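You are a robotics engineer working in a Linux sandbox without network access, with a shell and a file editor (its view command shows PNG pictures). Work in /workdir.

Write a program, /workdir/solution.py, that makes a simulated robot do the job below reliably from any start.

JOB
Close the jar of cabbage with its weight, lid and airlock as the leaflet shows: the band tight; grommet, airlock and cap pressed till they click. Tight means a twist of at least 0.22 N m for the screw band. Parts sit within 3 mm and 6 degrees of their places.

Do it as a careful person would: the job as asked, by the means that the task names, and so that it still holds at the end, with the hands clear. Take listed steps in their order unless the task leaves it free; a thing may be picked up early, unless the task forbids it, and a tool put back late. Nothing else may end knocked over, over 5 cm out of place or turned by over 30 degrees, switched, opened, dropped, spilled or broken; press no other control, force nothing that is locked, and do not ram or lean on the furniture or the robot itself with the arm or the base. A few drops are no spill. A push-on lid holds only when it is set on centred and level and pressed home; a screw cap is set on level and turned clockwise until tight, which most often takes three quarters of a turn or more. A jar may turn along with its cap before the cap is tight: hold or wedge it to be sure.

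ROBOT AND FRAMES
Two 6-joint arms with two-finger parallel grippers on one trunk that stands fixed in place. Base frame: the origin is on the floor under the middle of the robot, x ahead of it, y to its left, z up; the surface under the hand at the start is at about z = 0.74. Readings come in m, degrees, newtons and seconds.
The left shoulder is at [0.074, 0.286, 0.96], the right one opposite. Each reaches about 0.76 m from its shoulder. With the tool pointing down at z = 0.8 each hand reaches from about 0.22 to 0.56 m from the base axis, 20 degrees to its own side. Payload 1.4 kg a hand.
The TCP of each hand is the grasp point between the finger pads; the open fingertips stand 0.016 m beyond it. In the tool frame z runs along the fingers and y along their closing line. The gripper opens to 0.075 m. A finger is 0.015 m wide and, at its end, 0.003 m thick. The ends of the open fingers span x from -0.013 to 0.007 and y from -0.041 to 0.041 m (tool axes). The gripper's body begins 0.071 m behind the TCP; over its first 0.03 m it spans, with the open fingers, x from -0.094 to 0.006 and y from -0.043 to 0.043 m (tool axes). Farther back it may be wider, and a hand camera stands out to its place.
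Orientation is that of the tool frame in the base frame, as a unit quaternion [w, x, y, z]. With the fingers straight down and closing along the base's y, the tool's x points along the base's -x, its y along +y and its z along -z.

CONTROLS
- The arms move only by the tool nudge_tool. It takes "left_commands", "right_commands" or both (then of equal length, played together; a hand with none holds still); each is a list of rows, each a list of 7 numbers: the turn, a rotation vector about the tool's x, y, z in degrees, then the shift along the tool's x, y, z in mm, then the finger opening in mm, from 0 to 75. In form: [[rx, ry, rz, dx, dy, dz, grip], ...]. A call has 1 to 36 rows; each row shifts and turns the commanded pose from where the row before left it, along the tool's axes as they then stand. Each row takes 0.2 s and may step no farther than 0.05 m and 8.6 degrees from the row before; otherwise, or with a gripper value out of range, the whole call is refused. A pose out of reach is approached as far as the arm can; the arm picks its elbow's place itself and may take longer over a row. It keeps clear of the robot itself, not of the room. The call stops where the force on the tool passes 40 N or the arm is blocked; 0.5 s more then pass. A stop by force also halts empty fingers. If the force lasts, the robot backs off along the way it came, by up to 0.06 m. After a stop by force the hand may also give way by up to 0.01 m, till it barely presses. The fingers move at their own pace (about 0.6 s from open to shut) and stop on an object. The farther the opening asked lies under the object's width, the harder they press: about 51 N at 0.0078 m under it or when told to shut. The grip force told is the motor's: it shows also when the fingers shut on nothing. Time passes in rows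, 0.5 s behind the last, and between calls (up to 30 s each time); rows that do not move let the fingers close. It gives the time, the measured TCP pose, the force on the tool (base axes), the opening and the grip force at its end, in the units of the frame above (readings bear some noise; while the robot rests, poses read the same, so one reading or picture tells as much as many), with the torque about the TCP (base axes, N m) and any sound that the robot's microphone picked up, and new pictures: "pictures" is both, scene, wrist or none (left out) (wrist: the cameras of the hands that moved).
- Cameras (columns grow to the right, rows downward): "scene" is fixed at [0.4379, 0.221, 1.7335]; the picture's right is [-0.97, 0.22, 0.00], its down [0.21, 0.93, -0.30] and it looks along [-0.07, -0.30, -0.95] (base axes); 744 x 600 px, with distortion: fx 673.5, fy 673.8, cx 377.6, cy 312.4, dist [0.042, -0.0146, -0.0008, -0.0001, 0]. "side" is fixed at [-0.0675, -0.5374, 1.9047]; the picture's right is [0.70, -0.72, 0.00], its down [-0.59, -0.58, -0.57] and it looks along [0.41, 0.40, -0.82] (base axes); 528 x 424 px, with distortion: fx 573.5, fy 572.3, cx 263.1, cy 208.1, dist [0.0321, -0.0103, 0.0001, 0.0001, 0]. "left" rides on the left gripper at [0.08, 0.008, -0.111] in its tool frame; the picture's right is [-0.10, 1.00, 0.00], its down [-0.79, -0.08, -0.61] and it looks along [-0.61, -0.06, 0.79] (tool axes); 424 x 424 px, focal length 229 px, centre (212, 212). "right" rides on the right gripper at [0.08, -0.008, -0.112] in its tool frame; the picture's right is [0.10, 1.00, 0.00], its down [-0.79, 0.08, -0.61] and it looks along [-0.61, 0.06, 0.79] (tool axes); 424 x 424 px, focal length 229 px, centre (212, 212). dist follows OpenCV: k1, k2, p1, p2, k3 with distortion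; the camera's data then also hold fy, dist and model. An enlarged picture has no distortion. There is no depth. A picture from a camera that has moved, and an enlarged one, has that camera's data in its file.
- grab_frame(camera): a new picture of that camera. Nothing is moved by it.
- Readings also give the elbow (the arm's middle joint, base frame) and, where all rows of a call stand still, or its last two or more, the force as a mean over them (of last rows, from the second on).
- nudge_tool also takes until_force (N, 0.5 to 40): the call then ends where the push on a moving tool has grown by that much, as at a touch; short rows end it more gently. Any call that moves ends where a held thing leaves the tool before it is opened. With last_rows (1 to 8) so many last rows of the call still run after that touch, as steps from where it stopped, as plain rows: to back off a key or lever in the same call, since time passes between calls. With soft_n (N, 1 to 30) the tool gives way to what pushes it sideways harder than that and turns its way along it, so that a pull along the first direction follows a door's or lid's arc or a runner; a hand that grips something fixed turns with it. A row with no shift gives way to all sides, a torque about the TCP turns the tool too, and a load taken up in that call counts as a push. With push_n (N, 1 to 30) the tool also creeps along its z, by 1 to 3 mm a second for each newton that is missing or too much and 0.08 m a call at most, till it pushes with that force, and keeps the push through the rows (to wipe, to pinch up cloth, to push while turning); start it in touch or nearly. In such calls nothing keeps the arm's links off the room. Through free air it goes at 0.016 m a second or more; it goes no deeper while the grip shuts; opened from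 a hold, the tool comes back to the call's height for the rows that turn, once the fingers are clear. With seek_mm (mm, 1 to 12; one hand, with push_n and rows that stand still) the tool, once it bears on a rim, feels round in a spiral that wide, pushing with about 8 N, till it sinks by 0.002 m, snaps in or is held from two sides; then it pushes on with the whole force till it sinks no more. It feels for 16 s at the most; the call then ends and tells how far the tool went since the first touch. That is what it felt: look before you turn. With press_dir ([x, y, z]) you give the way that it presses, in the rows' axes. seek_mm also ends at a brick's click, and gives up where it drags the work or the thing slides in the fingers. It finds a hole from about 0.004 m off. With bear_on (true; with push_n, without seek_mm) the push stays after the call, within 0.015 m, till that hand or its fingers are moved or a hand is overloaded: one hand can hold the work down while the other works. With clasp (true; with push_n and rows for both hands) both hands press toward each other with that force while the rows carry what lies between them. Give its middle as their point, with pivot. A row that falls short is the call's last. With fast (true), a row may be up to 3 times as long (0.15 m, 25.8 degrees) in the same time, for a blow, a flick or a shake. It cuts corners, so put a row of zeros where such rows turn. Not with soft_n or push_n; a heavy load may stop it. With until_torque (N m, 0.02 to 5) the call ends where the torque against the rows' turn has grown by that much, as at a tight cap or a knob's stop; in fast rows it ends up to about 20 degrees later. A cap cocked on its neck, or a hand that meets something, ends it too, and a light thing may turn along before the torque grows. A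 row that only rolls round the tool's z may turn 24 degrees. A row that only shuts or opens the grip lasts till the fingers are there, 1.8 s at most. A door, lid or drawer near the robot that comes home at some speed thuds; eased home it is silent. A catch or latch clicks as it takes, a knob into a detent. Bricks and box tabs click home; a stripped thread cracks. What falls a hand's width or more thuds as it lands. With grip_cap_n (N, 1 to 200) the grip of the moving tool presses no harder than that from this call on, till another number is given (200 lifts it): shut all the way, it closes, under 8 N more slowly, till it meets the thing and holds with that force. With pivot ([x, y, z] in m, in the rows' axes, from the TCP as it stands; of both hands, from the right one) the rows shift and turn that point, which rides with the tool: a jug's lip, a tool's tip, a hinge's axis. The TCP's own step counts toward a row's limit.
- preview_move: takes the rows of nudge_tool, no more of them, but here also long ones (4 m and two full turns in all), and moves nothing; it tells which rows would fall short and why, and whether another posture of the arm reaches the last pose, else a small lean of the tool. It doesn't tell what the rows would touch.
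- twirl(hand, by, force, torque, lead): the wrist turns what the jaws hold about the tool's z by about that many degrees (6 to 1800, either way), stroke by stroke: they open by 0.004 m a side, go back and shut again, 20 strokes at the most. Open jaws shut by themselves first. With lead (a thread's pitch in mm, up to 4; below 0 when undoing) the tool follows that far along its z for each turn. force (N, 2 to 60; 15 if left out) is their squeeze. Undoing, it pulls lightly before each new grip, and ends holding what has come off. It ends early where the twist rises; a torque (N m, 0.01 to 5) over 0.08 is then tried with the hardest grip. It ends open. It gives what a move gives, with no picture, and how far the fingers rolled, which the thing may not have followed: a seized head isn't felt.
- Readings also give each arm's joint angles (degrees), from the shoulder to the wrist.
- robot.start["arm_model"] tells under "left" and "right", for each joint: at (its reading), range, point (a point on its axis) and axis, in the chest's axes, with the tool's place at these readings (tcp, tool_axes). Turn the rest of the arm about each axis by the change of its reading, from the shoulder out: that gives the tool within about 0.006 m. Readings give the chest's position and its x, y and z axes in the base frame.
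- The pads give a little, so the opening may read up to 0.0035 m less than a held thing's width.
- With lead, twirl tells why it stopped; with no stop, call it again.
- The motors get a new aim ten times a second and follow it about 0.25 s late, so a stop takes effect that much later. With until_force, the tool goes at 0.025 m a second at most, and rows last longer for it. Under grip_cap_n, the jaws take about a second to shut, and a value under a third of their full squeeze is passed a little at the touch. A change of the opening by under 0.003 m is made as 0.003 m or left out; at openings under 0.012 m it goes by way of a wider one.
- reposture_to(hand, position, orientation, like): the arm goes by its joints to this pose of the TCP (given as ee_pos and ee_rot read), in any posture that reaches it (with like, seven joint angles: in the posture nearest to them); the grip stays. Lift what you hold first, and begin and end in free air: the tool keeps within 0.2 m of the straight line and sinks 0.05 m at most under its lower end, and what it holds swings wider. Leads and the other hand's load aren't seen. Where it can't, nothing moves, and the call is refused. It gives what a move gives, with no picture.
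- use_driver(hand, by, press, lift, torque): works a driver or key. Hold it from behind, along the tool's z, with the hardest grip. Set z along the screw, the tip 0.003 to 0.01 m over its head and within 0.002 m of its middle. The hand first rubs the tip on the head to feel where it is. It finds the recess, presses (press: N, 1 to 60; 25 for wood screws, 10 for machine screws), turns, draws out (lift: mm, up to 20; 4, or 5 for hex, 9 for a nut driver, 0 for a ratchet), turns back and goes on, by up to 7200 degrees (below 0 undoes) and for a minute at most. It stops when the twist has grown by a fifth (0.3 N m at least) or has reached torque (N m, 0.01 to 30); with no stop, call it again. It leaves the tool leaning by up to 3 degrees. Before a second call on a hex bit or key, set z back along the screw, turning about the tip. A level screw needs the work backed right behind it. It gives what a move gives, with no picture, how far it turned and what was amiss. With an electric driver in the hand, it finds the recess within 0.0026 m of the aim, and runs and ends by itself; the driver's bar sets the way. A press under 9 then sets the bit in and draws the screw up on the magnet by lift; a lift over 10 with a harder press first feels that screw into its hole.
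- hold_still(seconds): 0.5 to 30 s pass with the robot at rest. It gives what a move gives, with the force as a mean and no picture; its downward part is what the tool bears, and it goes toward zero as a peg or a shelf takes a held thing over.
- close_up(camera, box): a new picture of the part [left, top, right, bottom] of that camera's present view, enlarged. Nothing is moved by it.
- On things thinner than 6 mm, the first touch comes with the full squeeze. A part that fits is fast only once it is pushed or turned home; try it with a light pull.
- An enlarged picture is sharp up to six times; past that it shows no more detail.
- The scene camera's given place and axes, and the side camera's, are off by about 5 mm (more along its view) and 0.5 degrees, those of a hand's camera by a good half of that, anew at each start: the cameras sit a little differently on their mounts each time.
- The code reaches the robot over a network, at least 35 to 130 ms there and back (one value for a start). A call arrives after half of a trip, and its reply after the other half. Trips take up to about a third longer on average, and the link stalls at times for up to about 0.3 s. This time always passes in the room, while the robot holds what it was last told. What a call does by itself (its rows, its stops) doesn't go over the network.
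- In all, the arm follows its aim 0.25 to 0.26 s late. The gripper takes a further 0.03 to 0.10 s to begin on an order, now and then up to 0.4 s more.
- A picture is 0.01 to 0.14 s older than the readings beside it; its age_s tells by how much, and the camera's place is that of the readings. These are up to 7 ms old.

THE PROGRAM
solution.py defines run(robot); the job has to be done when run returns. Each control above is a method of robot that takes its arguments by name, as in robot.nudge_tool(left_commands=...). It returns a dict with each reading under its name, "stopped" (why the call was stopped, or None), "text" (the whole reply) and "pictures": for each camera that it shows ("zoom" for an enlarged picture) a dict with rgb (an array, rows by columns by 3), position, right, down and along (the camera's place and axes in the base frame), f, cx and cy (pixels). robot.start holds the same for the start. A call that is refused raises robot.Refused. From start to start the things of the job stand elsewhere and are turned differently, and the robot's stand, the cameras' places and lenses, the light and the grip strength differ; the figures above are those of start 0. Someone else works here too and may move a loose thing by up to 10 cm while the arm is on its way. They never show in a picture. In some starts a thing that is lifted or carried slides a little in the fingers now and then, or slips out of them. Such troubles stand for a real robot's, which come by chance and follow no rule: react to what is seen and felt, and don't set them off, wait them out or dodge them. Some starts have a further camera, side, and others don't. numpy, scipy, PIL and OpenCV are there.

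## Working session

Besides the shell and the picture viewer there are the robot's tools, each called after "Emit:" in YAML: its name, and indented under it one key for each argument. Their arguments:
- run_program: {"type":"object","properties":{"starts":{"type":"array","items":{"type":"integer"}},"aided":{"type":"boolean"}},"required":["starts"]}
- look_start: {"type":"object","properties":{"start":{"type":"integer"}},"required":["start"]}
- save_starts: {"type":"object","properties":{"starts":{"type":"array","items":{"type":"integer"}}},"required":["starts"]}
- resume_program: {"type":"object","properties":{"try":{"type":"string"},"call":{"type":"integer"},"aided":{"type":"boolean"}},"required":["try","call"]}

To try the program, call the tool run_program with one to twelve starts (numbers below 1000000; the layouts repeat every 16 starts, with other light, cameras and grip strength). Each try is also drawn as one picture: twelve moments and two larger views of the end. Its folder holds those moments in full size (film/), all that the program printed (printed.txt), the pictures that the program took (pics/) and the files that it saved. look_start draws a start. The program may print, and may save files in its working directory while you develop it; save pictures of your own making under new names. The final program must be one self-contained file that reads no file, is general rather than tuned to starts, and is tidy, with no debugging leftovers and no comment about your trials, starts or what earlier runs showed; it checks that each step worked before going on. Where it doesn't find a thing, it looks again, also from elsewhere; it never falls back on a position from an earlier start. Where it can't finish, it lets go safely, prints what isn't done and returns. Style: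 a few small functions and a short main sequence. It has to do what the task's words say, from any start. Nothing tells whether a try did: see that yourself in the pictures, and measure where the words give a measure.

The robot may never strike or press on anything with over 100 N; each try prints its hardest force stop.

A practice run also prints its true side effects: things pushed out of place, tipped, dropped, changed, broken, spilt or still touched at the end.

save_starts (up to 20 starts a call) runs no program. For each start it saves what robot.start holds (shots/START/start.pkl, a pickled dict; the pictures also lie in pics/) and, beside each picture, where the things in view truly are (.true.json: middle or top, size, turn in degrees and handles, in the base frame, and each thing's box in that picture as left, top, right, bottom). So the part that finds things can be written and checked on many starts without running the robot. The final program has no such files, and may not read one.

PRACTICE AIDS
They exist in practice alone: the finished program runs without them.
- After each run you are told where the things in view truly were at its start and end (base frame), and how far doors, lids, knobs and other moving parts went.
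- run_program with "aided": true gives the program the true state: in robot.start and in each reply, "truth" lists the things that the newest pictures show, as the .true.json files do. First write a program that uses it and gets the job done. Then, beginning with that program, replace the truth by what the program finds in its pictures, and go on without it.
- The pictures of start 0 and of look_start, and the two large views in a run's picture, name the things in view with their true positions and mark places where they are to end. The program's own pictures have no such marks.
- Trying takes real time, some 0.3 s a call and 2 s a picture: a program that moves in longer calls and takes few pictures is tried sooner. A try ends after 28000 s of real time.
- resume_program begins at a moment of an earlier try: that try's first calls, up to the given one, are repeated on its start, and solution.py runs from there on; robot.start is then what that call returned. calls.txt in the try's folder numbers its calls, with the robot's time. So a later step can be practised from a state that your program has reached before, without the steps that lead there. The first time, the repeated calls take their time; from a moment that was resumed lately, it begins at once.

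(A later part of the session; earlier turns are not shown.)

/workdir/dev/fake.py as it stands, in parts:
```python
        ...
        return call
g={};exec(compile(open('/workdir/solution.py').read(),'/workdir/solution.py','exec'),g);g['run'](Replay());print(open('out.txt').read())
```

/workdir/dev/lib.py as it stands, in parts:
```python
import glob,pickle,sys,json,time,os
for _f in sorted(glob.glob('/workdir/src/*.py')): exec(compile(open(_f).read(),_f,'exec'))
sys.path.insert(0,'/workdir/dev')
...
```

```bash
cd /workdir; cat > dev/final.py <<'E'
import glob,re,py_compile
t=''.join(open(f).read() for f in sorted(glob.glob('/workdir/src/*.py')))
t=re.sub(r'\n{4,}','\n\n\n',t).rstrip()+'\n'
open('/workdir/solution.py','w').write(t)
py_compile.compile('/workdir/solution.py',doraise=True)
print(len(t.splitlines()))
E
python3 dev/final.py; cp -r src bak/src_055; cat src/h_find.py src/i_handle.py src/j_fasten.py
```

```text
1905


# ---------------------------------------------------------------- finding the things

class Cell:
    """The robot's arms and fixed cameras, and what they know of the room."""

    def __init__(self, robot):
        self.arms, self.room = [Arm(robot, side) for side in SIDES], Room()
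        self.arms[0].other, self.arms[1].other = self.arms[::-1]
        self.cameras = [Camera(robot, name) for name in ('scene', 'side') if name in robot.start['pictures']]
        self.scene, self.part = self.cameras[0], PARTS[0]
        self.troubles = Failed, robot.Refused, ValueError  # the last from a fit or a choice with nothing to go on

    @property
    def clicks(self):
        """How many parts have been heard to click in and not out again."""
        return sum(arm.clicks for arm in self.arms)

    def pause(self, mishap):
        """Reports a mishap, takes the strain off the arms and notes the postures they were in."""
        print(f'{self.part}: {mishap}')
        for arm in self.arms:
            arm.relax()
            arm.mishaps.append(arm.joints)

    def park(self):
        for arm in sorted(self.arms, key=lambda arm: arm.load is not None):
            arm.park(self.room)


def candidates(camera, room, name, overview):
    """The poses of a thing at the spots where its colour shows, the best first."""
    matches = []
    for spot in islice(spots(overview, room, name), 5):
        if camera.sees(spot) and all(norm(spot - m.pose[:3, 3]) > 1.3 * SHAPES[name].size or m.share < 0.5 for m in matches):
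            matches.append(recognise([camera.look(spot, max(0.06, 1.3 * SHAPES[name].size))], room, name, spot)[0])
            if matches[-1].share > 0.7 or name in ('leaflet', 'jar'):
                break
    return [match.pose for match in sorted(matches, key=lambda match: -match.evidence) if match.share > 0.25]


def find(cell, name, overview):
    """The pose of a large thing, by the scene camera or else by another."""
    for camera in cell.cameras:
        for T in candidates(camera, cell.room, name, overview if camera is cell.scene else camera.look()):
            return T
    raise Failed(f'the {name} was not found')


def survey(cell):
    """Finds the boards, by them the scene camera's errors, and then all the other things."""
    room, scene = cell.room, cell.scene
    cell.park()
    overview = scene.look()
    for name in BOARDS:
        room[name] = find(cell, name, overview)
    sight = np.mean([unit(room[name][:3, 3] - overview.eye) for name in BOARDS], 0)
    error = sight / sight[2] * np.average([TABLE + Board.height / 2 - room[name][2, 3] for name in BOARDS], weights=[2, 1])
    scene.gains, scene.shift = scene.gains * balance(overview, room), scene.shift + error
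    overview = scene.look()
    for name in BOARDS:
        room[name] = room.rested(name, shifted(room[name], error), overview.eye)
    for name in ('leaflet', 'jar'):
        room[name] = find(cell, name, overview)
    for name in ('cap', 'bell', 'ring', 'band', 'lid', 'weight', 'body', 'grommet'):
        room.update({name: T for T in candidates(scene, room, name, overview)[:1]})


def warm_up(arm, room):
    """Finds the errors of an arm's readings by looking at the boards from several postures."""
    arm.find_fingers()
    near, far = sorted(room.ground().values(), key=lambda T: -T[1, 3] * SIDES[arm.side])
    for board, dip, distance, swing in ((near, 55, 0.38, 0), (near, 40, 0.3, 35), (far, 45, 0.34, 0), (near, 55, 0.28, -25)):
        postures, sights = arm.vantages(room, board[:3, 3], dip + np.array([-10, 0, 10]), [distance, distance + 0.05])
        if len(postures):
            wish = rot(swing * RAD * UP) @ unit((board[:3, 3] - shoulder(arm.side)) * [1, 1, 0]) - UP * np.tan(dip * RAD)
            arm.travel(room, postures[np.argmax(sights @ wish)])
            arm.find_itself(room)
    arm.park(room)


def match_jar(camera, room, spot, reach):
    """The jar, with what is on it, near a spot."""
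    stack, T = room.stack()
    T = shifted(T, (spot - T[:3, 3]) * [1, 1, 0])
    view = camera.look(T[:3, 3] - 0.04 * UP, 0.115)
    seen = view.at_height(view.pixel(sweep(view, stack, [T], reach)[0][:3, 3]), T[2, 3])
    return fit([view], stack, frame(p=seen), belief([0.02, 0.02, 1e-3], 1e-4), slack=2 * MM)


def follow_jar(cell):
    """Looks whether the jar stands where it did; else finds it again, with or without the part in work on it."""
    room, part = cell.room, cell.part
    names, match = room.stacked(), match_jar(cell.scene, room, room['jar'][:3, 3], 0.012)
    states = room.without(part), Room(room, **{part: seat_pose(room, part, SEATS[part].home)})
    for camera, enough in zip(cell.cameras, (0.45, 0.35)):
        if match.share < enough:
            places = islice(spots(camera.look(), room.ground(), 'jar'), 2)
            others = [match_jar(camera, state, spot, 0.04) for spot, state in product(places, states)]
            match = max([match, *others], key=lambda m: m.evidence)
    if match.share < 0.3:
        raise Failed('the jar was not found')
    shift = (match.pose - room['jar'])[:3, 3] * [1, 1, 0]
    room.update({name: shifted(room[name], shift) for name in names})


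def take_stock(cell):
    """Clears the cameras' sight and looks whether the jar or a board has been moved."""
    room = cell.room
    cell.park()
    follow_jar(cell)
    overview = cell.scene.look()
    overview.screens = [(SHAPES[name], room[name]) for name in room.stacked()]
    for name in BOARDS:
        if judge(overview, SHAPES[name], room[name])[0] < 0.4:
            room[name] = room.rested(name, find(cell, name, overview), overview.eye)


def look_closely(cell, name, views):
    """A picture of a part from near by, from a side that the other views don't show; None if no hand gets near."""
    room, options = cell.room, []
    point = room[name][:3, 3]
    seen_from = unit(point - np.array([view.eye for view in views]))
    for arm in cell.arms:
        postures, sights = arm.vantages(room, point, [30, 42, 55], [0.2, 0.25])
        rays = point - sights[:, None] * np.arange(0.03, 0.2, 0.01)[:, None]
        unhindered = np.minimum(room.without(name).gap(rays).min(1) / SHAPES[name].size, 0.8)
        value = 2 * unhindered - (sights @ seen_from.T).max(1) - 3 * norm((arm.pose(postures) @ arm.mount)[:, :3, 3] - point)
        value += 0.7 * np.abs(sights @ room[name][:3, 2]) * (name == 'bell')
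        options += [(v, arm, q) for v, q in zip(value - 0.4 * postures[:, 4] ** 2 - abs(point[1] - shoulder(arm.side)[1]), postures)]
    if not options:
        return None
    options.sort(key=lambda option: -option[0])
    arm = options[0][1]
    arm.other.park(room)
    arm.travel(room, *[q for _, holder, q in options if holder is arm][:30:6])
    arm.find_itself(room)
    return arm.look_at(room, name, 0.025)


def examine(cell, name):
    """Looks at a part from more and more sides till it is clear how it lies; tells whether it is there at all."""
    room = cell.room
    cell.park()
    views = [cell.scene.look_at(room, name, 0.025)]
    for enough in (0.42 if name == 'body' else 0.55, 0.35, 0.35):
        views.append(look_closely(cell, name, views))
        if views[-1] is None:
            return len(views) > 2
        best, *others = recognise(views, room, name, room[name][:3, 3])
        if best.share < enough:
            return len(views) > 2
        if best.evidence < 0.35 * len(views):
            return False
        room[name] = best.pose
        if all(m.evidence < best.evidence - 1.5 for m in others if angle(m.pose[:3, 2], best.pose[:3, 2]) > 25 * RAD):
            break
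    return True


def guesses(cell, name):
    """Where a part may be: where it was, then wherever the fixed cameras and the hands' cameras show its colour."""
    room = cell.room
    if name in room:
        yield room[name]
    for camera in cell.cameras:
        cell.park()
        yield from candidates(camera, room.fixtures(), name, camera.look())[:3]
    for arm, y in product(cell.arms, (0.35, 0.1)):
        postures, sights = arm.vantages(room, np.array([0.45, y * SIDES[arm.side], TABLE]), [55, 65], [0.38, 0.44])
        if len(postures):
            arm.other.park(room)
            arm.travel(room, postures[sights[:, 0].argmax()])
            yield from candidates(arm, room.fixtures(), name, arm.look())[:2]


def locate(cell, name):
    for T in guesses(cell, name):
        cell.room[name] = T
        if cell.scene.sees(T[:3, 3]) and examine(cell, name):
            return
        del cell.room[name]
    raise Failed(f'the {name} was not found')


# ---------------------------------------------------------------- looking at the jar's top

def with_load(room, arm):
    return Room(room, **{arm.load.name: arm.pose() @ arm.load.pose}) if arm.load else room


def watch(arm, room, point):
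    """Puts an arm's camera where it sees a point from the side of the other one's."""
    theirs = unit((point - arm.other.place()[:3, 3]) * [1, 1, 0])
    arm.grip = 0.075
    postures, sights = arm.vantages(room, point, [10, 20, 30], [0.24, 0.28, 0.33, 0.38])
    if not len(postures):
        raise Failed(f'the {arm.side} arm finds no place to watch from')
    distances = norm((arm.pose(postures) @ arm.mount)[:, :3, 3] - point)
    cost = (sights @ theirs) ** 2 + 2 * distances + 0.2 * postures[:, 4] ** 2 + np.abs(sights[:, 2] + 0.34)
    cost += 0.3 * arm.misgiving(postures)
    arm.travel(room, *postures[np.argsort(cost)[:40:8]])


def register(arm, room, reach, top):
    """A picture of the jar from its neck up to the height top, by which the arm's position is corrected."""
    (stack, T), low = room.stack(), TABLE + 0.125
    view = arm.look(np.r_[T[:2, 3], (low + top) / 2], max(0.055, (top - low) / 2 + 0.008) + 0.5 * reach)
    view.screens += [(SHAPES[a.load.name], a.pose() @ a.load.pose) for a in (arm, arm.other) if a.load]
    depths = np.linspace(-1, 1, 7 if reach > 0.01 else 3) * reach
    tried = sweep(view, stack, [shifted(T, unit(T[:3, 3] - view.eye) * depth) for depth in depths], reach, 0.3)
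    matches = [fit([view], stack, S, belief(0.005, 0.01)) for S in [T, *tried[:len(depths) // 2]]]
    match = max(matches, key=lambda m: m.evidence - 0.35 * norm((m.pose - T)[:3, 3]) / reach)
    if match.share < 0.38:
        raise Failed('the jar is not seen where it was')
    arm.shift = arm.shift + (T - match.pose)[:3, 3]
    view.camera = arm.place()
    return view


def measure(views, room, name, reach, turns=np.zeros((1, 3))):
    """The pose of a part on or over the jar that lies within reach of where it is thought to be, perhaps turned."""
    shape, T, matches = SHAPES[name], room[name], []
    for view in views:
        view.screens = [s for s in view.screens if isinstance(s[0], Fingers)]
        view.screens += [(SHAPES[other], room[other]) for other in room.stacked() if other != name]
    if reach < 2 * MM:
        return fit(views, shape, T, belief([reach, reach, 0.3 * reach], 0.01, axis=T[:3, 2]), slack=MM)
    for T, distance, tried in ((T, reach / 4, turns[:1]), (T, reach, turns)):
        for view in views * 2:
            T = sweep(view, shape, [turned(T, turn, T[:3, 3]) for turn in tried], distance, 0.25)[0]
        T = fit(views, shape, T, belief(distance, 0.1, axis=T[:3, 2]), slack=2 * MM).pose
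        matches.append(fit(views, shape, T, belief(distance, 0.1, axis=T[:3, 2]), slack=0.7 * MM))
    return max(matches, key=lambda match: match.evidence)


def off_seat(room, name):
    """How far a part is beside its seat (mm), how high its foot is (mm), and its tilt (degrees)."""
    offset = (room[name] - seat_pose(room, name, 0))[:3, 3] / MM
    return norm(offset[:2]), offset[2], angle(room[name][:3, 2], UP) / RAD


def seated(room, name):
    """Whether a part is in its seat, though perhaps not yet pressed or screwed home."""
    if name not in room.stacked():
        return False
    (aside, height, tilt), seat, play = off_seat(room, name), SEATS[name], 2 if name == 'bell' else 1
    return aside < 3 * play and tilt < 6 * play and height < min(seat.entered, seat.home + 9)


def inspect(cell, name, height, reach):
    """Measures how a part sits on the jar, both hands' cameras being in place; forgets it if it isn't seen there."""
    room = Room(cell.room, **{name: seat_pose(cell.room, name, height)})
    cell.room.pop(name, None)
    views = [register(arm, room, reach, room.stack()[1][2, 3] + 0.03) for arm in cell.arms]
    match = measure(views, room, name, 10 * MM, np.r_[[[0, 0, 0]], 0.2 * heading(np.arange(6) * np.pi / 3)])
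    if match.share < 0.5 or (match.pose - seat_pose(room, name, SEATS[name].home))[2, 3] < -3 * MM:
        raise Failed(f'the {name} is not seen on the jar')
    cell.room[name] = match.pose


def gather(cell):
    """Brings both hands' cameras to the jar's top."""
    for arm in cell.arms:
        watch(arm, cell.room, cell.room.stack()[1][:3, 3])


# ---------------------------------------------------------------- taking a part and putting it down

def nearest_spin(T, G, tool):
    """The tool pose with the grasp G on a part at T, spun about the part's axis so as to be nearest to a given one."""
    M = G[:3, :3] @ tool[:3, :3].T @ T[:3, :3]
    return T @ frame(rot(UP * np.arctan2(M[0, 1] - M[1, 0], M[0, 0] + M[1, 1]))) @ G


def aim_at(arm, room, name):
    """Corrects the arm's pose and the part's by pictures from the hand."""
    if name in room.stacked():
        return register(arm, room, 0.018, mouth(room, name)[2] + 0.01)
    arm.find_itself(room)
    view, shape = arm.look_at(room, name, 0.02), SHAPES[name]
    T = room.rested(name, sweep(view, shape, [room[name]], 0.015, 0.3)[0], view.eye)
    match = fit([view], shape, T, belief([0.005, 0.005, 0.002], 0.02, axis=T[:3, 2]))
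    if match.share < 0.45:
        raise Failed(f'the {name} is not where it was')
    room[name] = match.pose


def reach_for(room, name, move):
    """Puts the open fingers around a part; gives the tool's pose."""
    arm, tool = move.arm, room[name] @ move.pick
    arm.other.park(room)
    arm.grip = move.opening
    arm.travel(room, arm.solve(backed(tool, 0.06)))
    aim_at(arm, room, name)
    tool = nearest_spin(room[name], move.pick, tool)
    arm.settle(backed(tool, 0.025), 1.5 * MM)
    arm.settle(backed(tool, 0.003), 1.5 * MM)
    arm.settle(tool, tries=4, push=4)
    return tool


def take(room, name, move):
    arm, tool = move.arm, reach_for(room, name, move)
    arm.set_grip(max(move.width - 0.005, 0), SQUEEZE[name])
    arm.play([arm.aim] * 2)
    if not arm.gripping or arm.width > move.width + 0.003:
        arm.set_grip(move.opening)
        raise Failed(f'the fingers did not get the {name}')
    arm.load = Load(name, np.linalg.inv(move.pick), move.width, move.opening)
    del room[name]
    arm.glide(shifted(tool, 0.04 * UP))


def held_way(arm):
    return Grasps(spun(np.linalg.inv(arm.load.pose))[None], np.array([arm.load.width]), np.array([arm.load.opening]), None)


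def lower(arm, T, guided=0.0):
    """Lowers the tool to T, or till a light push moves it no farther; the last stretch may be guided. Gives what is left."""
< truncated lines 323-390 >
..., np.linalg.inv(arm.load.pose), arm.goal)


def line_up(arm, room):
    """Brings the held part over its seat, and the other hand's camera beside it."""
    name, way = arm.load.name, held_way(arm)
    values = rate_seat([arm], room, way, name)[0, 0]
    spins = [spin for spin in np.argsort(-values) if values[spin] > -np.inf]
    arm.travel(room, *arm.solve(seat_pose(room, name, SEATS[name].touch + 15) @ way.poses[0, spins[:9:3]]))
    register(arm, room, 0.018, mouth(with_load(room, arm), name)[2])
    watch(arm.other, with_load(room, arm), mouth(room, SEATS[name].base))
    sight(arm, room, 0.018)
    arm.settle(over(arm, room, SEATS[name].touch + 10), 1.5 * MM)


def centre(arm, room, height):
    """Moves and measures till the held part is upright over its seat."""
    for _ in range(6):
        arm.settle(over(arm, room, height), 0.7 * MM)
        sight(arm, room, 0.005)
        error = difference(over(arm, room, 0), arm.pose())
        if norm(error[:2]) < 0.7 * MM and norm(error[3:5]) < 1.5 * RAD:
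            return


def lowest_release(arm, room):
    """The least height of the held part at which the open fingers keep well clear of the seat."""
    seat, hand = SEATS[arm.load.name], hand_balls(arm.load.opening)
    heights = np.arange(seat.release, seat.entered - 2)
    gaps = [(room.gap(carry(over(arm, room, height), hand[:, :3])) - hand[:, 3]).min() for height in heights]
    return heights[np.argmax(np.minimum(gaps, 4 * MM))]


def insert(arm, room):
    """Lowers the held part into its seat and lets it go there; the bell, which nothing guides, is centred once more."""
    name, seat = arm.load.name, SEATS[arm.load.name]
    for _ in range(3):
        centre(arm, room, seat.touch + 5)
        release = lowest_release(arm, room) if name == 'bell' else seat.release
        left = lower(arm, over(arm, room, release), (seat.touch - release) * MM)
        if release + left / MM < seat.entered:
            if name == 'bell':
                centre(arm, room, release)
            return let_go(arm, room)
        arm.glide(over(arm, room, seat.touch + 10))
    raise Failed(f'the {name} does not go in')


def deliver(cell, arm):
    """Puts the held part into its seat; after a mishap that leaves it in the fingers, looks round and tries once more."""
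    try:
        line_up(arm, cell.room)
        insert(arm, cell.room)
    except Failed as mishap:
        if not (arm.load and arm.gripping):
            raise
        cell.pause(mishap)
        take_stock(cell)
        line_up(arm, cell.room)
        insert(arm, cell.room)


# ---------------------------------------------------------------- pressing and screwing home

# the opening, how far the fingertips reach down into the body, the least, best and greatest lean, and the count of clicks
# when the part is home; the body is pressed by its tube, and through the bell if it comes loose later
Touch = namedtuple('Touch', 'opening depth leans clicks', defaults=[0])
TOUCHES = {'grommet': Touch(0.013, 0, (7.5, 18, 50), 1), 'body': Touch(0, 0.018, (20, 28, 45), 2),
           'bell': Touch(0, 0.015, (27, 32, 37), 2), 'cap': Touch(0.008, 0, (7.5, 18, 50), 3)}
PRESSED = ('grommet', 'body', 'cap')
TAPER = np.array([0.51, 0, 0.86])  # from the middle of the shut fingers to their tips


def pressing_pose(arms, room, top, touch, shift=0.02 * UP):
    """The arm and the tool pose, free also when shifted, that can press hardest at or under a point, and that force."""
    az, lean = (v.ravel() for v in np.meshgrid(np.arange(-180, 180, 5) * RAD, np.arange(touch.leans[0], touch.leans[2] + 1, 2.5)))
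    R, options = leaning(az, lean * RAD), []
    poses, hand = frame(R, top - R @ (FINGERTIPS - touch.depth * TAPER)), hand_balls(touch.opening)
    both = np.array([poses, shifted(poses, shift + touch.depth * UP)])
    free = (room.gap(carry(both, hand[:, :3])) - hand[:, 3]).min((0, 2)) > 0
    for arm in arms:
        q = arm.solve(both)
        force = np.minimum(arm.strength(q[0], top), 34 if touch.clicks else 10)
        spare = np.minimum(arm.leeway(q), 4 * arm.elbow_room(room, q)).min(0)
        value = force - np.interp(lean, touch.leans, [3, 0, 8]) + 30 * np.minimum(spare, 0.12) - 5 * arm.misgiving(q[0])
        options += [(value[i], arm, poses[i], force[i]) for i in np.flatnonzero(free & (spare > 2 * RAD))]
    if not options:
        raise Failed('no fingertip gets there')
    return max(options, key=lambda option: option[0])[1:]


def poise(arm, room, tool, touch):
    """Brings the fingertips to just over the jar's top, checking their place on the way; gives a pose to go back to."""
    above = [shifted(tool, UP * (touch.depth + gap)) for gap in (0.02, 0.005, 0.004)]
    arm.other.park(room)
    arm.grip = touch.opening
    arm.travel(room, arm.solve(above[0]))
    for T, reach in zip(above, (0.015, 0.005, 0.003)):
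        arm.settle(T)
        register(arm, room, reach, carry(tool, FINGERTIPS)[2] + touch.depth + 0.02)
    arm.settle(above[-1], 0.6 * MM)
    if touch.depth:
        arm.settle(shifted(tool, 0.007 * UP), MM, 4, push=4)
    return above[0]


def press_home(cell, name):
    """Presses a part down with the fingertips, harder and harder, till it clicks."""
    room, touch, rim = cell.room, TOUCHES[name], 'body' if name == 'bell' else name
    top = mouth(room, rim)
    arm, tool, most = pressing_pose(cell.arms, room.without(name).without(rim), top, touch)
    above = poise(arm, room, tool, touch)
    lower(arm, shifted(tool, -0.008 * UP))
    for force in np.arange(6, min(1.5 * most, 37), 2):
        height = (arm.pose() - tool)[2, 3]
        missed = height < -0.015 or force == 8 and height > 0.005
        if cell.clicks >= touch.clicks or missed or not arm.bear([tool] * 2, force, top):
            break
    arm.relax()
    arm.set_grip(0)
    arm.settle(above, 4 * MM)
    if cell.clicks < touch.clicks:
        raise Failed(f'the {name} did not click')


def draw_along(arm, tool, way):
    """Sets the fingertips down on something, draws them along a level way and lifts them off."""
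    arm.settle(shifted(tool, 0.004 * UP), 0.5 * MM, 6, push=4)
    for force in np.arange(0.5, 5, 0.5):
        if (arm.pose() - tool)[2, 3] > 0.7 * MM:
            arm.bear([tool], force, arm.tip, MM)
    start, lead = arm.pose(), arm.lead
    for step in range(1, 30):
        T = shifted(start, way * min(1, step * 4 * MM / norm(way)))
        if not arm.bear([T], 3.5, arm.tip) or norm((arm.pose() - start)[:2, 3] - way[:2]) < 0.25 * norm(way):
            break
        arm.correct(0.5 * difference(T, arm.pose()) * [1, 1, 0, 0.5, 0.5, 0.5])
    end, arm.lead = arm.pose(), lead
    arm.bear([end], 3, arm.tip)
    arm.settle(shifted(end, 0.03 * UP), 4 * MM)


def centre_bell(cell):
    """Slides the bell, which hangs loose in the body, toward the middle of its tube."""
    room, touch = cell.room, TOUCHES['bell']
    way = 1.4 * (mouth(room, 'body') - mouth(room, 'bell')) * [1, 1, 0]
    arm, tool, _ = pressing_pose(cell.arms, room.without('bell').without('body'), mouth(room, 'body') - way / 2, touch)
    poise(arm, room, tool, touch)
    draw_along(arm, tool, way)


def drag(cell, name):
    """Draws a part that can't be grasped into the open, with the fingertips resting on it or in it."""
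    room, others = cell.room, cell.room.without(name)
    middle, ways = room[name][:3, 3], 0.04 * heading(np.arange(12) * np.pi / 6)
    top = np.r_[middle[:2], carry(room[name], SHAPES[name].hull)[:, 2].max()]
    gaps = [SHAPES[other].gap(carry(np.linalg.inv(T), middle + np.array([ways / 2, ways]))) for other, T in others.items()]
    way = ways[np.argmax(np.minimum(gaps, 0.06).sum((0, 1)) - 0.6 * norm((middle + ways)[:, :2] - [0.42, 0]))]
    arm, tool, _ = pressing_pose(cell.arms, others, top, Touch(0, 0, (5, 18, 70)), way)
    arm.other.park(room)
    arm.grip = 0
    arm.travel(room, arm.solve(shifted(tool, 0.05 * UP)))
    aim_at(arm, room, name)
    draw_along(arm, shifted(tool, room[name][:3, 3] - middle), way)
    room[name] = shifted(room[name], 0.7 * way)


def longest_stroke(arms, room):
    """The grasp with which the band can be turned farthest while pressed down, and by how many radians."""
    ways, T, options = grasps('band'), seat_pose(room, 'band', SEATS['band'].home + 2), []
    wanted = (ways.merit > -0.6) & (ways.poses[:, 0, 2, 2] < -0.6)
    for arm, values in zip(arms, rate(arms, room.without('band'), ways, T, wanted)):
        q = arm.solve(T @ ways.poses)
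        good = (values > -np.inf) & (arm.leeway(q) > 4 * RAD) & (arm.strength(q, T[:3, 3]) > 22)
        good &= np.abs(q - np.roll(q, 1, 1)).max(2) < 1
        runs = np.cumprod([np.roll(good, k, 1) for k in range(18)], 0).sum(0)
        value = np.minimum(runs, 13) + 5 * ways.merit[:, None]
        w, spin = np.unravel_index(value.argmax(), value.shape)
        options.append((Move(value[w, spin], arm, ways.width[w], ways.opening[w], ways.poses[w, spin], None), runs[w, spin] - 1))
    move, steps = max(options, key=lambda option: option[0].value)
    if steps < 2:
        raise Failed('no hand can turn the band')
    return move, steps * 12 * RAD


def tight(twists):
    """Whether the twists read so far show 0.22 N m, with a margin for the wrist's friction."""
    return np.clip(np.subtract(twists, 0.3), 0, 0.06).sum() > 0.11


def turn_stroke(arm, start, axis, stroke, twists):
    """Turns the gripped band clockwise, pressing down so that the jar stays, and notes the twists. Gives the angle turned."""
    for turn in np.arange(0, stroke + 1e-6, 6 * RAD)[1:]:
        borne = arm.bear([turned(start, -turn * UP, axis)], 20 if max(twists) > 0.2 else 16, axis)
        twists.append(arm.reply[arm.side + '_ft_torque'][2] * borne)
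        if not borne or tight(twists) or (arm.pose() - start)[2, 3] < -0.015:
            break
    return turn


def screw_band(cell):
    """Turns the band stroke by stroke till it is tight, following the jar if that creeps."""
    room = cell.room
    move, stroke = longest_stroke(cell.arms, room)
    arm, axis, total, twists = move.arm, room['band'][:3, 3], 0, [0]
    room['band'] = frame(p=axis)
    start = reach_for(room, 'band', move)
    lowest = start[2, 3] - (off_seat(room, 'band')[1] - SEATS['band'].home) * MM
    while total < 5 * np.pi:
        arm.set_grip(0, 200)
        if abs(arm.width - move.width) > 0.005:
            break
        turn = turn_stroke(arm, start, axis, stroke, twists)
        arm.relax()
        creep = (arm.pose() - turned(start, -turn * UP, axis))[:3, 3] * [1, 1, 0]
        arm.set_grip(move.opening)
        if norm(creep) > 3 * MM:
            start, axis = shifted(start, creep), axis + creep
            room.update({name: shifted(room[name], creep) for name in room.stacked()})
        if tight(twists):
            return arm.glide(backed(arm.goal, 0.04))
        total += turn
        start = shifted(start, -UP * min(turn / (2 * np.pi) * 4 * MM, max(start[2, 3] - lowest, 0)))
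        arm.move(arm.solve(np.array([turned(start, -a * UP, axis) for a in np.linspace(turn, 0, 12)])) + arm.lead)
        arm.settle(start, 1.2 * MM, 4)
    arm.set_grip(move.opening)
    raise Failed('the band does not get tight')


# ---------------------------------------------------------------- the job

def prepare(cell):
    """Finds the things and the errors of the arms' readings, starting afresh after a mishap."""
    for _ in range(3):
        try:
            survey(cell)
            for arm in cell.arms:
                warm_up(arm, cell.room)
            return
        except cell.troubles as mishap:
            cell.pause(mishap)
    raise Failed('the things could not be made out')


def look_for(cell, name):
    """Finds a part: on the jar, unless it is known to be elsewhere, and then on the table."""
    take_stock(cell)
    if name not in cell.room or name in cell.room.stacked():
        gather(cell)
        try:
            return inspect(cell, name, SEATS[name].home, 0.018)
        except Failed as mishap:
            cell.pause(mishap)
    locate(cell, name)


def work_on(cell, name, goes_left):
    """Takes a part as far toward its place as one go allows; tells whether it is home."""
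    room, seat = cell.room, SEATS[name]
    look_for(cell, name)
    if not seated(room, name):
        move = plan(cell.arms, room, name)
        if move is None:
            drag(cell, name)
            return False
        take(room, name, move)
        if move.place is not None:
            set_down(move.arm, room, [move.place])
            return False
        deliver(cell, move.arm)
        inspect(cell, name, min(seat.release, seat.home + 5) if name in ('band', *PRESSED) else seat.home, 0.006)
    if not seated(room, name):
        raise Failed(f'the {name} sits askew')
    if name == 'bell' and goes_left > 8 and norm((mouth(room, 'bell') - mouth(room, 'body'))[:2]) > 2.3 * MM:
        centre_bell(cell)
        return False
    if name == 'bell' and cell.clicks < TOUCHES[name].clicks:
        press_home(cell, name)
        return False
    if name in ('band', *PRESSED):
        screw_band(cell) if name == 'band' else press_home(cell, name)
        take_stock(cell)
        gather(cell)
        inspect(cell, name, seat.home, 0.018)
        if not seated(room, name) or off_seat(room, name)[1] > seat.home + 2.5:
            raise Failed(f'the {name} is not home')
    return True


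def free_hands(cell):
    """Notes a part that has slipped out, and sets down one that is still held."""
    room = cell.room
    for arm in cell.arms:
        if arm.load and not arm.gripping:
            name = arm.load.name
            if name in with_load(room, arm).stacked():
                room[name] = seat_pose(room, name, SEATS[name].home)
            arm.load = None
    for arm in cell.arms:
        if arm.load:
            take_stock(cell)
            put_aside(arm, room)


def install(cell, name):
    """Works on a part till it is home, starting afresh after each mishap."""
    cell.part = name
    for arm in cell.arms:
        arm.mishaps.clear()
    for goes_left in range(20, 0, -1):
        try:
            free_hands(cell)
            if work_on(cell, name, goes_left):
                return
        except cell.troubles as mishap:
            cell.pause(mishap)
    raise Failed(f'the {name} could not be put in place')


def withdraw(cell):
    """Lets go of what is held and takes the hands away, as far as that can be done."""
    for step in (free_hands, Cell.park):
        try:
            step(cell)
        except cell.troubles as mishap:
            print(mishap)


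def run(robot):
    cell, left = Cell(robot), list(PARTS)
    try:
        prepare(cell)
        for name in PARTS:
            install(cell, name)
            left.remove(name)
        print('the jar is closed')
    except cell.troubles as reason:
        print(f'{reason}; not done: {", ".join(left)}')
    withdraw(cell)
```

Emit:
run_program:
  starts: [135,136,137,138,139,140,141,142,143,144,145,146]

```text
start 135: the program ran to its end; ended at 1798 s after 1178 calls; force stops 0; side effects: none; picture: runs/055_start135/film.png
truly, at the start (base frame, m): fermenting jar middle [0.401, 0.013, 0.821], turned -57.0 degrees; clay weight middle [0.476, 0.182, 0.768], turned 29.0 degrees; sealing ring middle [0.46, 0.324, 0.762], turned 63.0 degrees; pierced lid middle [0.342, 0.145, 0.753], turned 109.0 degrees; float bell middle [0.437, -0.055, 0.751], turned -174.0 degrees; screw band middle [0.307, 0.344, 0.761], turned -21.0 degrees; rubber grommet middle [0.271, -0.116, 0.748], turned 88.0 degrees; airlock body middle [0.492, -0.294, 0.757], turned 124.0 degrees; airlock cap middle [0.416, -0.144, 0.764], turned 63.0 degrees; lid board middle [0.402, 0.257, 0.749], turned -87.0 degrees; airlock board middle [0.38, -0.16, 0.749], turned -90.0 degrees
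truly, at the end (base frame, m): fermenting jar middle [0.402, 0.014, 0.821], turned -66.0 degrees; clay weight middle [0.402, 0.015, 0.888], turned -4.0 degrees; sealing ring middle [0.402, 0.013, 0.901], turned 4.0 degrees; pierced lid middle [0.402, 0.014, 0.909], turned 110.0 degrees; float bell middle [0.401, 0.016, 0.955], turned 50.0 degrees; screw band middle [0.402, 0.014, 0.9], turned 23.0 degrees; rubber grommet middle [0.402, 0.014, 0.918], turned -166.0 degrees; airlock body middle [0.402, 0.014, 0.949], turned 4.0 degrees; airlock cap middle [0.402, 0.014, 0.984], turned 74.0 degrees
the jar is closed

start 136: the program ran to its end; ended at 1864 s after 1106 calls; force stops 0; side effects: none; picture: runs/055_start136/film.png
truly, at the start (base frame, m): fermenting jar middle [0.528, -0.034, 0.821], turned -158.0 degrees; clay weight middle [0.62, 0.16, 0.761], turned -74.0 degrees; sealing ring middle [0.545, 0.216, 0.762], turned -118.0 degrees; pierced lid middle [0.446, 0.14, 0.766], turned 117.0 degrees; float bell middle [0.438, -0.164, 0.774], turned -83.0 degrees; screw band middle [0.52, 0.331, 0.763], turned 61.0 degrees; rubber grommet middle [0.404, -0.177, 0.758], turned -83.0 degrees; airlock body middle [0.581, -0.172, 0.757], turned 96.0 degrees; airlock cap middle [0.422, -0.265, 0.764], turned 84.0 degrees; airlock board middle [0.444, -0.209, 0.749], turned -83.0 degrees; lid board middle [0.504, 0.214, 0.749], turned -63.0 degrees
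truly, at the end (base frame, m): fermenting jar middle [0.528, -0.033, 0.821], turned -164.0 degrees; clay weight middle [0.53, -0.034, 0.888], turned -85.0 degrees; sealing ring middle [0.529, -0.034, 0.901], turned -149.0 degrees; pierced lid middle [0.529, -0.033, 0.909], turned 98.0 degrees; float bell middle [0.53, -0.033, 0.955], turned -69.0 degrees; screw band middle [0.528, -0.033, 0.9], turned 136.0 degrees; rubber grommet middle [0.529, -0.033, 0.918], turned -70.0 degrees; airlock body middle [0.529, -0.033, 0.949], turned 119.0 degrees; airlock cap middle [0.529, -0.033, 0.984], turned 109.0 degrees
the jar is closed

start 137: the program ran to its end; ended at 1640 s after 940 calls; force stops 0; side effects: none; picture: runs/055_start137/film.png
truly, at the start (base frame, m): fermenting jar middle [0.407, -0.085, 0.821], turned 157.0 degrees; clay weight middle [0.447, 0.1, 0.768], turned 89.0 degrees; sealing ring middle [0.397, 0.184, 0.762], turned -112.0 degrees; pierced lid middle [0.298, 0.109, 0.766], turned -134.0 degrees; float bell middle [0.347, -0.3, 0.756], turned 10.0 degrees; screw band middle [0.272, 0.216, 0.761], turned -24.0 degrees; rubber grommet middle [0.362, -0.18, 0.748], turned 105.0 degrees; airlock body middle [0.543, -0.265, 0.757], turned 129.0 degrees; airlock cap middle [0.419, -0.305, 0.764], turned 151.0 degrees; airlock board middle [0.43, -0.26, 0.749], turned -90.0 degrees; lid board middle [0.376, 0.147, 0.749], turned -78.0 degrees; airlock leaflet middle [0.706, -0.204, 0.873], turned -80.0 degrees
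truly, at the end (base frame, m): fermenting jar middle [0.405, -0.084, 0.821], turned 151.0 degrees; clay weight middle [0.405, -0.085, 0.888], turned 59.0 degrees; sealing ring middle [0.404, -0.083, 0.901], turned -137.0 degrees; pierced lid middle [0.405, -0.083, 0.909], turned -165.0 degrees; float bell middle [0.404, -0.083, 0.955], turned 81.0 degrees; screw band middle [0.405, -0.084, 0.9], turned 38.0 degrees; rubber grommet middle [0.405, -0.083, 0.918], turned -143.0 degrees; airlock body middle [0.405, -0.083, 0.949], turned -171.0 degrees; airlock cap middle [0.405, -0.083, 0.984], turned -173.0 degrees
the jar is closed

start 138: the program ran to its end; ended at 1806 s after 1123 calls; force stops 0; side effects: none; picture: runs/055_start138/film.png
truly, at the start (base frame, m): fermenting jar middle [0.491, 0.033, 0.821], turned 24.0 degrees; clay weight middle [0.485, 0.172, 0.768], turned -84.0 degrees; sealing ring middle [0.454, 0.286, 0.762], turned -164.0 degrees; pierced lid middle [0.393, 0.163, 0.766], turned -84.0 degrees; float bell middle [0.434, -0.144, 0.774], turned 45.0 degrees; screw band middle [0.384, 0.254, 0.768], turned -84.0 degrees; rubber grommet middle [0.394, -0.124, 0.758], turned -90.0 degrees; airlock body middle [0.493, -0.259, 0.757], turned -99.0 degrees; airlock cap middle [0.372, -0.19, 0.764], turned 33.0 degrees; airlock board middle [0.43, -0.16, 0.749], turned -90.0 degrees; lid board middle [0.434, 0.213, 0.749], turned -84.0 degrees
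truly, at the end (base frame, m): fermenting jar middle [0.493, 0.035, 0.821], turned 15.0 degrees; clay weight middle [0.494, 0.035, 0.888], turned -102.0 degrees; sealing ring middle [0.493, 0.035, 0.901], turned 162.0 degrees; pierced lid middle [0.493, 0.035, 0.909], turned -98.0 degrees; float bell middle [0.491, 0.036, 0.955], turned 60.0 degrees; screw band middle [0.493, 0.035, 0.9], turned 57.0 degrees; rubber grommet middle [0.493, 0.035, 0.918], turned -121.0 degrees; airlock body middle [0.493, 0.035, 0.949], turned -173.0 degrees; airlock cap middle [0.493, 0.035, 0.984], turned 57.0 degrees
grommet: the left arm does not reach
grommet: the left arm has no clear way
body: the jar is not seen where it was
body: the jar is not seen where it was
the jar is closed

start 139: the program ran to its end; ended at 1470 s after 965 calls; force stops 0; side effects: none; picture: runs/055_start139/film.png
truly, at the start (base frame, m): fermenting jar middle [0.44, 0.082, 0.821], turned 120.0 degrees; clay weight middle [0.503, 0.226, 0.768], turned -53.0 degrees; sealing ring middle [0.525, 0.319, 0.762], turned -178.0 degrees; pierced lid middle [0.408, 0.265, 0.766], turned 63.0 degrees; float bell middle [0.506, -0.042, 0.774], turned -164.0 degrees; screw band middle [0.413, 0.415, 0.763], turned 8.0 degrees; rubber grommet middle [0.42, -0.081, 0.758], turned -76.0 degrees; airlock body middle [0.507, -0.133, 0.781], turned -76.0 degrees; airlock cap middle [0.437, -0.151, 0.764], turned -76.0 degrees; lid board middle [0.458, 0.31, 0.749], turned -113.0 degrees
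truly, at the end (base frame, m): fermenting jar middle [0.503, 0.054, 0.821], turned 105.0 degrees; clay weight middle [0.503, 0.055, 0.888], turned -92.0 degrees; sealing ring middle [0.503, 0.054, 0.901], turned 130.0 degrees; pierced lid middle [0.503, 0.054, 0.909], turned 22.0 degrees; float bell middle [0.503, 0.055, 0.955], turned -152.0 degrees; screw band middle [0.503, 0.054, 0.9], turned 56.0 degrees; rubber grommet middle [0.503, 0.054, 0.918], turned -72.0 degrees; airlock body middle [0.503, 0.054, 0.949], turned -64.0 degrees; airlock cap middle [0.503, 0.054, 0.984], turned -63.0 degrees
truly, parts that move: pizza box right side turns from 90 (shut) to 0 (open) degrees: 0 at the start, 0 to 0 on the way, 0 at the end; pizza box right front ear turns from 90 (shut) to 0 (open) degrees: -0 at the start, -0 to -0 on the way, -0 at the end; pizza box right lid wing turns from 90 (shut) to 0 (open) degrees: 0 at the start, 0 to 0 on the way, 0 at the end
the jar is closed

start 140: the program ran to its end; ended at 1556 s after 1043 calls; force stops 0; side effects: none; picture: runs/055_start140/film.png
truly, at the start (base frame, m): fermenting jar middle [0.438, -0.021, 0.821], turned -20.0 degrees; clay weight middle [0.487, 0.099, 0.768], turned 41.0 degrees; sealing ring middle [0.567, 0.173, 0.762], turned -41.0 degrees; pierced lid middle [0.415, 0.177, 0.766], turned -109.0 degrees; float bell middle [0.538, -0.185, 0.774], turned -157.0 degrees; screw band middle [0.473, 0.289, 0.764], turned -15.0 degrees; rubber grommet middle [0.397, -0.156, 0.748], turned 71.0 degrees; airlock body middle [0.6, -0.325, 0.757], turned 48.0 degrees; airlock cap middle [0.45, -0.21, 0.764], turned 83.0 degrees; airlock board middle [0.48, -0.21,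 0.749], turned -90.0 degrees; lid board middle [0.493, 0.178, 0.749], turned -118.0 degrees
truly, at the end (base frame, m): fermenting jar middle [0.436, -0.017, 0.821], turned -32.0 degrees; clay weight middle [0.436, -0.017, 0.888], turned 18.0 degrees; sealing ring middle [0.436, -0.017, 0.901], turned -45.0 degrees; pierced lid middle [0.436, -0.018, 0.909], turned -133.0 degrees; float bell middle [0.437, -0.019, 0.955], turned -131.0 degrees; screw band middle [0.436, -0.017, 0.9], turned 61.0 degrees; rubber grommet middle [0.436, -0.018, 0.918], turned 109.0 degrees; airlock body middle [0.436, -0.018, 0.949], turned 26.0 degrees; airlock cap middle [0.436, -0.018, 0.984], turned 107.0 degrees
the jar is closed

start 141: the program ran to its end; ended at 2348 s after 1610 calls; force stops 0; side effects: none; picture: runs/055_start141/film.png
truly, at the start (base frame, m): fermenting jar middle [0.568, -0.128, 0.821], turned -14.0 degrees; clay weight middle [0.61, 0.067, 0.768], turned 160.0 degrees; sealing ring middle [0.54, 0.174, 0.762], turned 158.0 degrees; pierced lid middle [0.468, 0.041, 0.766], turned 166.0 degrees; float bell middle [0.562, -0.24, 0.774], turned 83.0 degrees; screw band middle [0.438, 0.148, 0.768], turned 118.0 degrees; rubber grommet middle [0.497, -0.275, 0.758], turned -88.0 degrees; airlock body middle [0.593, -0.445, 0.757], turned -167.0 degrees; airlock cap middle [0.512, -0.328, 0.764], turned -137.0 degrees; airlock board middle [0.534, -0.309, 0.749], turned -88.0 degrees
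truly, at the end (base frame, m): fermenting jar middle [0.568, -0.127, 0.821], turned -20.0 degrees; clay weight middle [0.567, -0.127, 0.888], turned 142.0 degrees; sealing ring middle [0.568, -0.127, 0.901], turned 68.0 degrees; pierced lid middle [0.568, -0.128, 0.909], turned 147.0 degrees; float bell middle [0.567, -0.128, 0.955], turned 98.0 degrees; screw band middle [0.568, -0.127, 0.9], turned -76.0 degrees; rubber grommet middle [0.568, -0.128, 0.918], turned -12.0 degrees; airlock body middle [0.568, -0.128, 0.949], turned -47.0 degrees; airlock cap middle [0.568, -0.128, 0.984], turned -113.0 degrees
truly, parts that move: pizza box right front ear turns from 90 (shut) to 0 (open) degrees: -0 at the start, -0 to -0 on the way, -0 at the end; pizza box right side turns from 90 (shut) to 0 (open) degrees: 0 at the start, 0 to 0 on the way, 0 at the end; pizza box right lid wing turns from 90 (shut) to 0 (open) degrees: 0 at the start, 0 to 0 on the way, 0 at the end; pizza box right back ear turns from 90 (shut) to 0 (open) degrees: 0 at the start, 0 to 0 on the way, 0 at the end
ring: the ring is not seen on the jar
ring: the ring sits askew
ring: the ring is not seen in the fingers
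band: the band is not seen in the fingers
grommet: the right arm does not reach
grommet: the right arm has no clear way
grommet: the grommet is not seen on the jar
the jar is closed

start 142: the program ran to its end; ended at 1705 s after 1050 calls; force stops 0; side effects: none; picture: runs/055_start142/film.png
truly, at the start (base frame, m): fermenting jar middle [0.488, -0.047, 0.821], turned -85.0 degrees; clay weight middle [0.55, 0.105, 0.761], turned -115.0 degrees; sealing ring middle [0.505, 0.195, 0.762], turned -137.0 degrees; pierced lid middle [0.394, 0.086, 0.766], turned -108.0 degrees; float bell middle [0.368, -0.197, 0.751], turned 103.0 degrees; screw band middle [0.343, 0.243, 0.762], turned 32.0 degrees; rubber grommet middle [0.577, -0.244, 0.748], turned -64.0 degrees; airlock body middle [0.506, -0.244, 0.781], turned -90.0 degrees; airlock cap middle [0.443, -0.264, 0.764], turned -147.0 degrees; lid board middle [0.445, 0.177, 0.749], turned -72.0 degrees; airlock board middle [0.47, -0.208, 0.749], turned -90.0 degrees
truly, at the end (base frame, m): fermenting jar middle [0.488, -0.047, 0.821], turned -93.0 degrees; clay weight middle [0.488, -0.048, 0.888], turned -100.0 degrees; sealing ring middle [0.487, -0.046, 0.901], turned -171.0 degrees; pierced lid middle [0.488, -0.046, 0.909], turned -131.0 degrees; float bell middle [0.487, -0.047, 0.955], turned 27.0 degrees; screw band middle [0.488, -0.047, 0.9], turned 147.0 degrees; rubber grommet middle [0.488, -0.046, 0.918], turned 172.0 degrees; airlock body middle [0.488, -0.046, 0.949], turned -62.0 degrees; airlock cap middle [0.488, -0.046, 0.984], turned -124.0 degrees
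truly, parts that move: pizza box right side turns from 90 (shut) to 0 (open) degrees: 0 at the start, 0 to 0 on the way, 0 at the end; pizza box right front ear turns from 90 (shut) to 0 (open) degrees: -0 at the start, -0 to -0 on the way, -0 at the end; pizza box right back ear turns from 90 (shut) to 0 (open) degrees: 0 at the start, 0 to 0 on the way, 0 at the end
grommet: the fingers did not get the grommet
the jar is closed

start 143: the program ran to its end; ended at 1443 s after 972 calls; force stops 0; side effects: none; picture: runs/055_start143/film.png
truly, at the start (base frame, m): fermenting jar middle [0.426, -0.081, 0.821], turned -82.0 degrees; clay weight middle [0.476, 0.055, 0.761], turned 19.0 degrees; sealing ring middle [0.44, 0.172, 0.762], turned -78.0 degrees; pierced lid middle [0.347, 0.063, 0.766], turned 138.0 degrees; float bell middle [0.263, -0.205, 0.756], turned -144.0 degrees; screw band middle [0.31, 0.21, 0.761], turned -141.0 degrees; rubber grommet middle [0.312, -0.229, 0.758], turned -82.0 degrees; airlock body middle [0.394, -0.29, 0.781], turned -82.0 degrees; airlock cap middle [0.331, -0.284, 0.764], turned -29.0 degrees; airlock board middle [0.353, -0.26, 0.749], turned -82.0 degrees; lid board middle [0.42, 0.146, 0.749], turned -78.0 degrees
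truly, at the end (base frame, m): fermenting jar middle [0.425, -0.082, 0.821], turned -89.0 degrees; clay weight middle [0.425, -0.081, 0.888], turned -69.0 degrees; sealing ring middle [0.425, -0.082, 0.901], turned -110.0 degrees; pierced lid middle [0.425, -0.082, 0.909], turned 106.0 degrees; float bell middle [0.426, -0.082, 0.955], turned -178.0 degrees; screw band middle [0.425, -0.082, 0.9], turned -52.0 degrees; rubber grommet middle [0.425, -0.082, 0.918], turned -107.0 degrees; airlock body middle [0.425, -0.082, 0.949], turned -57.0 degrees; airlock cap middle [0.425, -0.082, 0.984], turned -54.0 degrees
the jar is closed

start 144: the program ran to its end; ended at 1655 s after 1083 calls; force stops 0; side effects: none; picture: runs/055_start144/film.png
truly, at the start (base frame, m): fermenting jar middle [0.416, -0.057, 0.821], turned -108.0 degrees; clay weight middle [0.484, 0.08, 0.768], turned -101.0 degrees; sealing ring middle [0.527, 0.19, 0.762], turned 180.0 degrees; pierced lid middle [0.34, 0.094, 0.761], turned 22.0 degrees; float bell middle [0.511, -0.32, 0.756], turned -43.0 degrees; screw band middle [0.382, 0.229, 0.763], turned -133.0 degrees; rubber grommet middle [0.512, -0.262, 0.748], turned -57.0 degrees; airlock body middle [0.459, -0.157, 0.757], turned 87.0 degrees; airlock cap middle [0.352, -0.287, 0.758], turned -79.0 degrees; airlock board middle [0.43, -0.26, 0.749], turned -90.0 degrees; lid board middle [0.447, 0.134, 0.749], turned -101.0 degrees
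truly, at the end (base frame, m): fermenting jar middle [0.414, -0.057, 0.821], turned -117.0 degrees; clay weight middle [0.413, -0.056, 0.888], turned -135.0 degrees; sealing ring middle [0.414, -0.056, 0.901], turned 137.0 degrees; pierced lid middle [0.414, -0.056, 0.909], turned -117.0 degrees; float bell middle [0.412, -0.056, 0.955], turned -7.0 degrees; screw band middle [0.414, -0.057, 0.9], turned 20.0 degrees; rubber grommet middle [0.414, -0.056, 0.918], turned -21.0 degrees; airlock body middle [0.414, -0.056, 0.949], turned -155.0 degrees; airlock cap middle [0.414, -0.056, 0.984], turned 150.0 degrees
the jar is closed

start 145: the program ran to its end; ended at 1710 s after 1004 calls; force stops 0; side effects: none; picture: runs/055_start145/film.png
truly, at the start (base frame, m): fermenting jar middle [0.504, -0.053, 0.821], turned 105.0 degrees; clay weight middle [0.495, 0.127, 0.768], turned 137.0 degrees; sealing ring middle [0.544, 0.21, 0.762], turned -87.0 degrees; pierced lid middle [0.394, 0.104, 0.753], turned 167.0 degrees; float bell middle [0.483, -0.145, 0.774], turned 42.0 degrees; screw band middle [0.437, 0.228, 0.768], turned -44.0 degrees; rubber grommet middle [0.389, -0.178, 0.75], turned -91.0 degrees; airlock body middle [0.571, -0.247, 0.757], turned 3.0 degrees; airlock cap middle [0.444, -0.246, 0.764], turned -90.0 degrees; airlock board middle [0.48, -0.21, 0.749], turned -90.0 degrees; lid board middle [0.5, 0.162, 0.749], turned -87.0 degrees
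truly, at the end (base frame, m): fermenting jar middle [0.504, -0.051, 0.821], turned 91.0 degrees; clay weight middle [0.503, -0.052, 0.888], turned 111.0 degrees; sealing ring middle [0.504, -0.051, 0.901], turned -127.0 degrees; pierced lid middle [0.504, -0.051, 0.909], turned 118.0 degrees; float bell middle [0.504, -0.051, 0.955], turned 67.0 degrees; screw band middle [0.504, -0.051, 0.9], turned 92.0 degrees; rubber grommet middle [0.504, -0.051, 0.918], turned 51.0 degrees; airlock body middle [0.504, -0.051, 0.949], turned -126.0 degrees; airlock cap middle [0.504, -0.051, 0.984], turned -66.0 degrees
the jar is closed

start 146: the program ran to its end; ended at 2218 s after 1358 calls; force stops 0; side effects: none; picture: runs/055_start146/film.png
truly, at the start (base frame, m): fermenting jar middle [0.453, -0.108, 0.821], turned -89.0 degrees; clay weight middle [0.51, 0.065, 0.768], turned -31.0 degrees; sealing ring middle [0.483, 0.199, 0.762], turned -89.0 degrees; pierced lid middle [0.411, 0.071, 0.766], turned 32.0 degrees; float bell middle [0.423, -0.174, 0.751], turned 180.0 degrees; screw band middle [0.376, 0.155, 0.768], turned 89.0 degrees; rubber grommet middle [0.349, -0.221, 0.748], turned 137.0 degrees; airlock body middle [0.505, -0.376, 0.757], turned -99.0 degrees; airlock cap middle [0.366, -0.327, 0.757], turned 32.0 degrees; airlock board middle [0.43, -0.26, 0.749], turned -90.0 degrees; lid board middle [0.438, 0.152, 0.749], turned -89.0 degrees
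truly, at the end (base frame, m): fermenting jar middle [0.452, -0.107, 0.821], turned -94.0 degrees; clay weight middle [0.453, -0.107, 0.888], turned -50.0 degrees; sealing ring middle [0.452, -0.107, 0.901], turned -129.0 degrees; pierced lid middle [0.452, -0.107, 0.909], turned 2.0 degrees; float bell middle [0.453, -0.11, 0.955], turned 175.0 degrees; screw band middle [0.452, -0.107, 0.9], turned -128.0 degrees; rubber grommet middle [0.452, -0.107, 0.918], turned 168.0 degrees; airlock body middle [0.452, -0.107, 0.949], turned -140.0 degrees; airlock cap middle [0.452, -0.107, 0.984], turned -178.0 degrees
body: the right arm was stopped: stopped in row 2 (right hand): the held thing left the tool; the commanded pose is now the measured one
body: the body is not seen on the jar
bell: the jar is not seen where it was
the jar is closed
```

```bash
cd /workdir; ls runs/055_start146 runs/055_start146/film; ls runs/055_start146/pics | wc -l; tail -n 8 runs/055_start146/calls.txt | cut -c1-300; for s in 135 136 137 138 139 140 141 142 143 144 145 146; do echo "$s: $(grep -ci thud runs/055_start$s/calls.txt) thud, $(grep -ci click runs/055_start$s/calls.txt) click"; done; ls runs/055_start146/pics | tail -n 8
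```

```text
runs/055_start146:
calls.txt
film
film.png
pics
printed.txt
solution.py

runs/055_start146/film:
00_0s.png
01_54s.png
02_110s.png
03_192s.png
04_306s.png
05_505s.png
06_774s.png
07_955s.png
08_1196s.png
09_1477s.png
10_1835s.png
11_2218s.png
648
1351 2189.6 s nudge_tool
1352 2195.6 s nudge_tool
1353 2195.7 s close_up
1354 2198.0 s close_up
1355 2208.7 s nudge_tool
1356 2210.9 s nudge_tool
1357 2216.9 s nudge_tool
1358 2217.7 s nudge_tool
135: 0 thud, 0 click
136: 0 thud, 0 click
137: 0 thud, 0 click
138: 0 thud, 0 click
139: 0 thud, 0 click
140: 0 thud, 0 click
141: 0 thud, 0 click
142: 0 thud, 0 click
143: 0 thud, 0 click
144: 0 thud, 0 click
145: 0 thud, 0 click
146: 0 thud, 0 click
993_zoom.json
993_zoom.png
994_zoom.json
994_zoom.png
996_zoom.json
996_zoom.png
997_zoom.json
997_zoom.png
```

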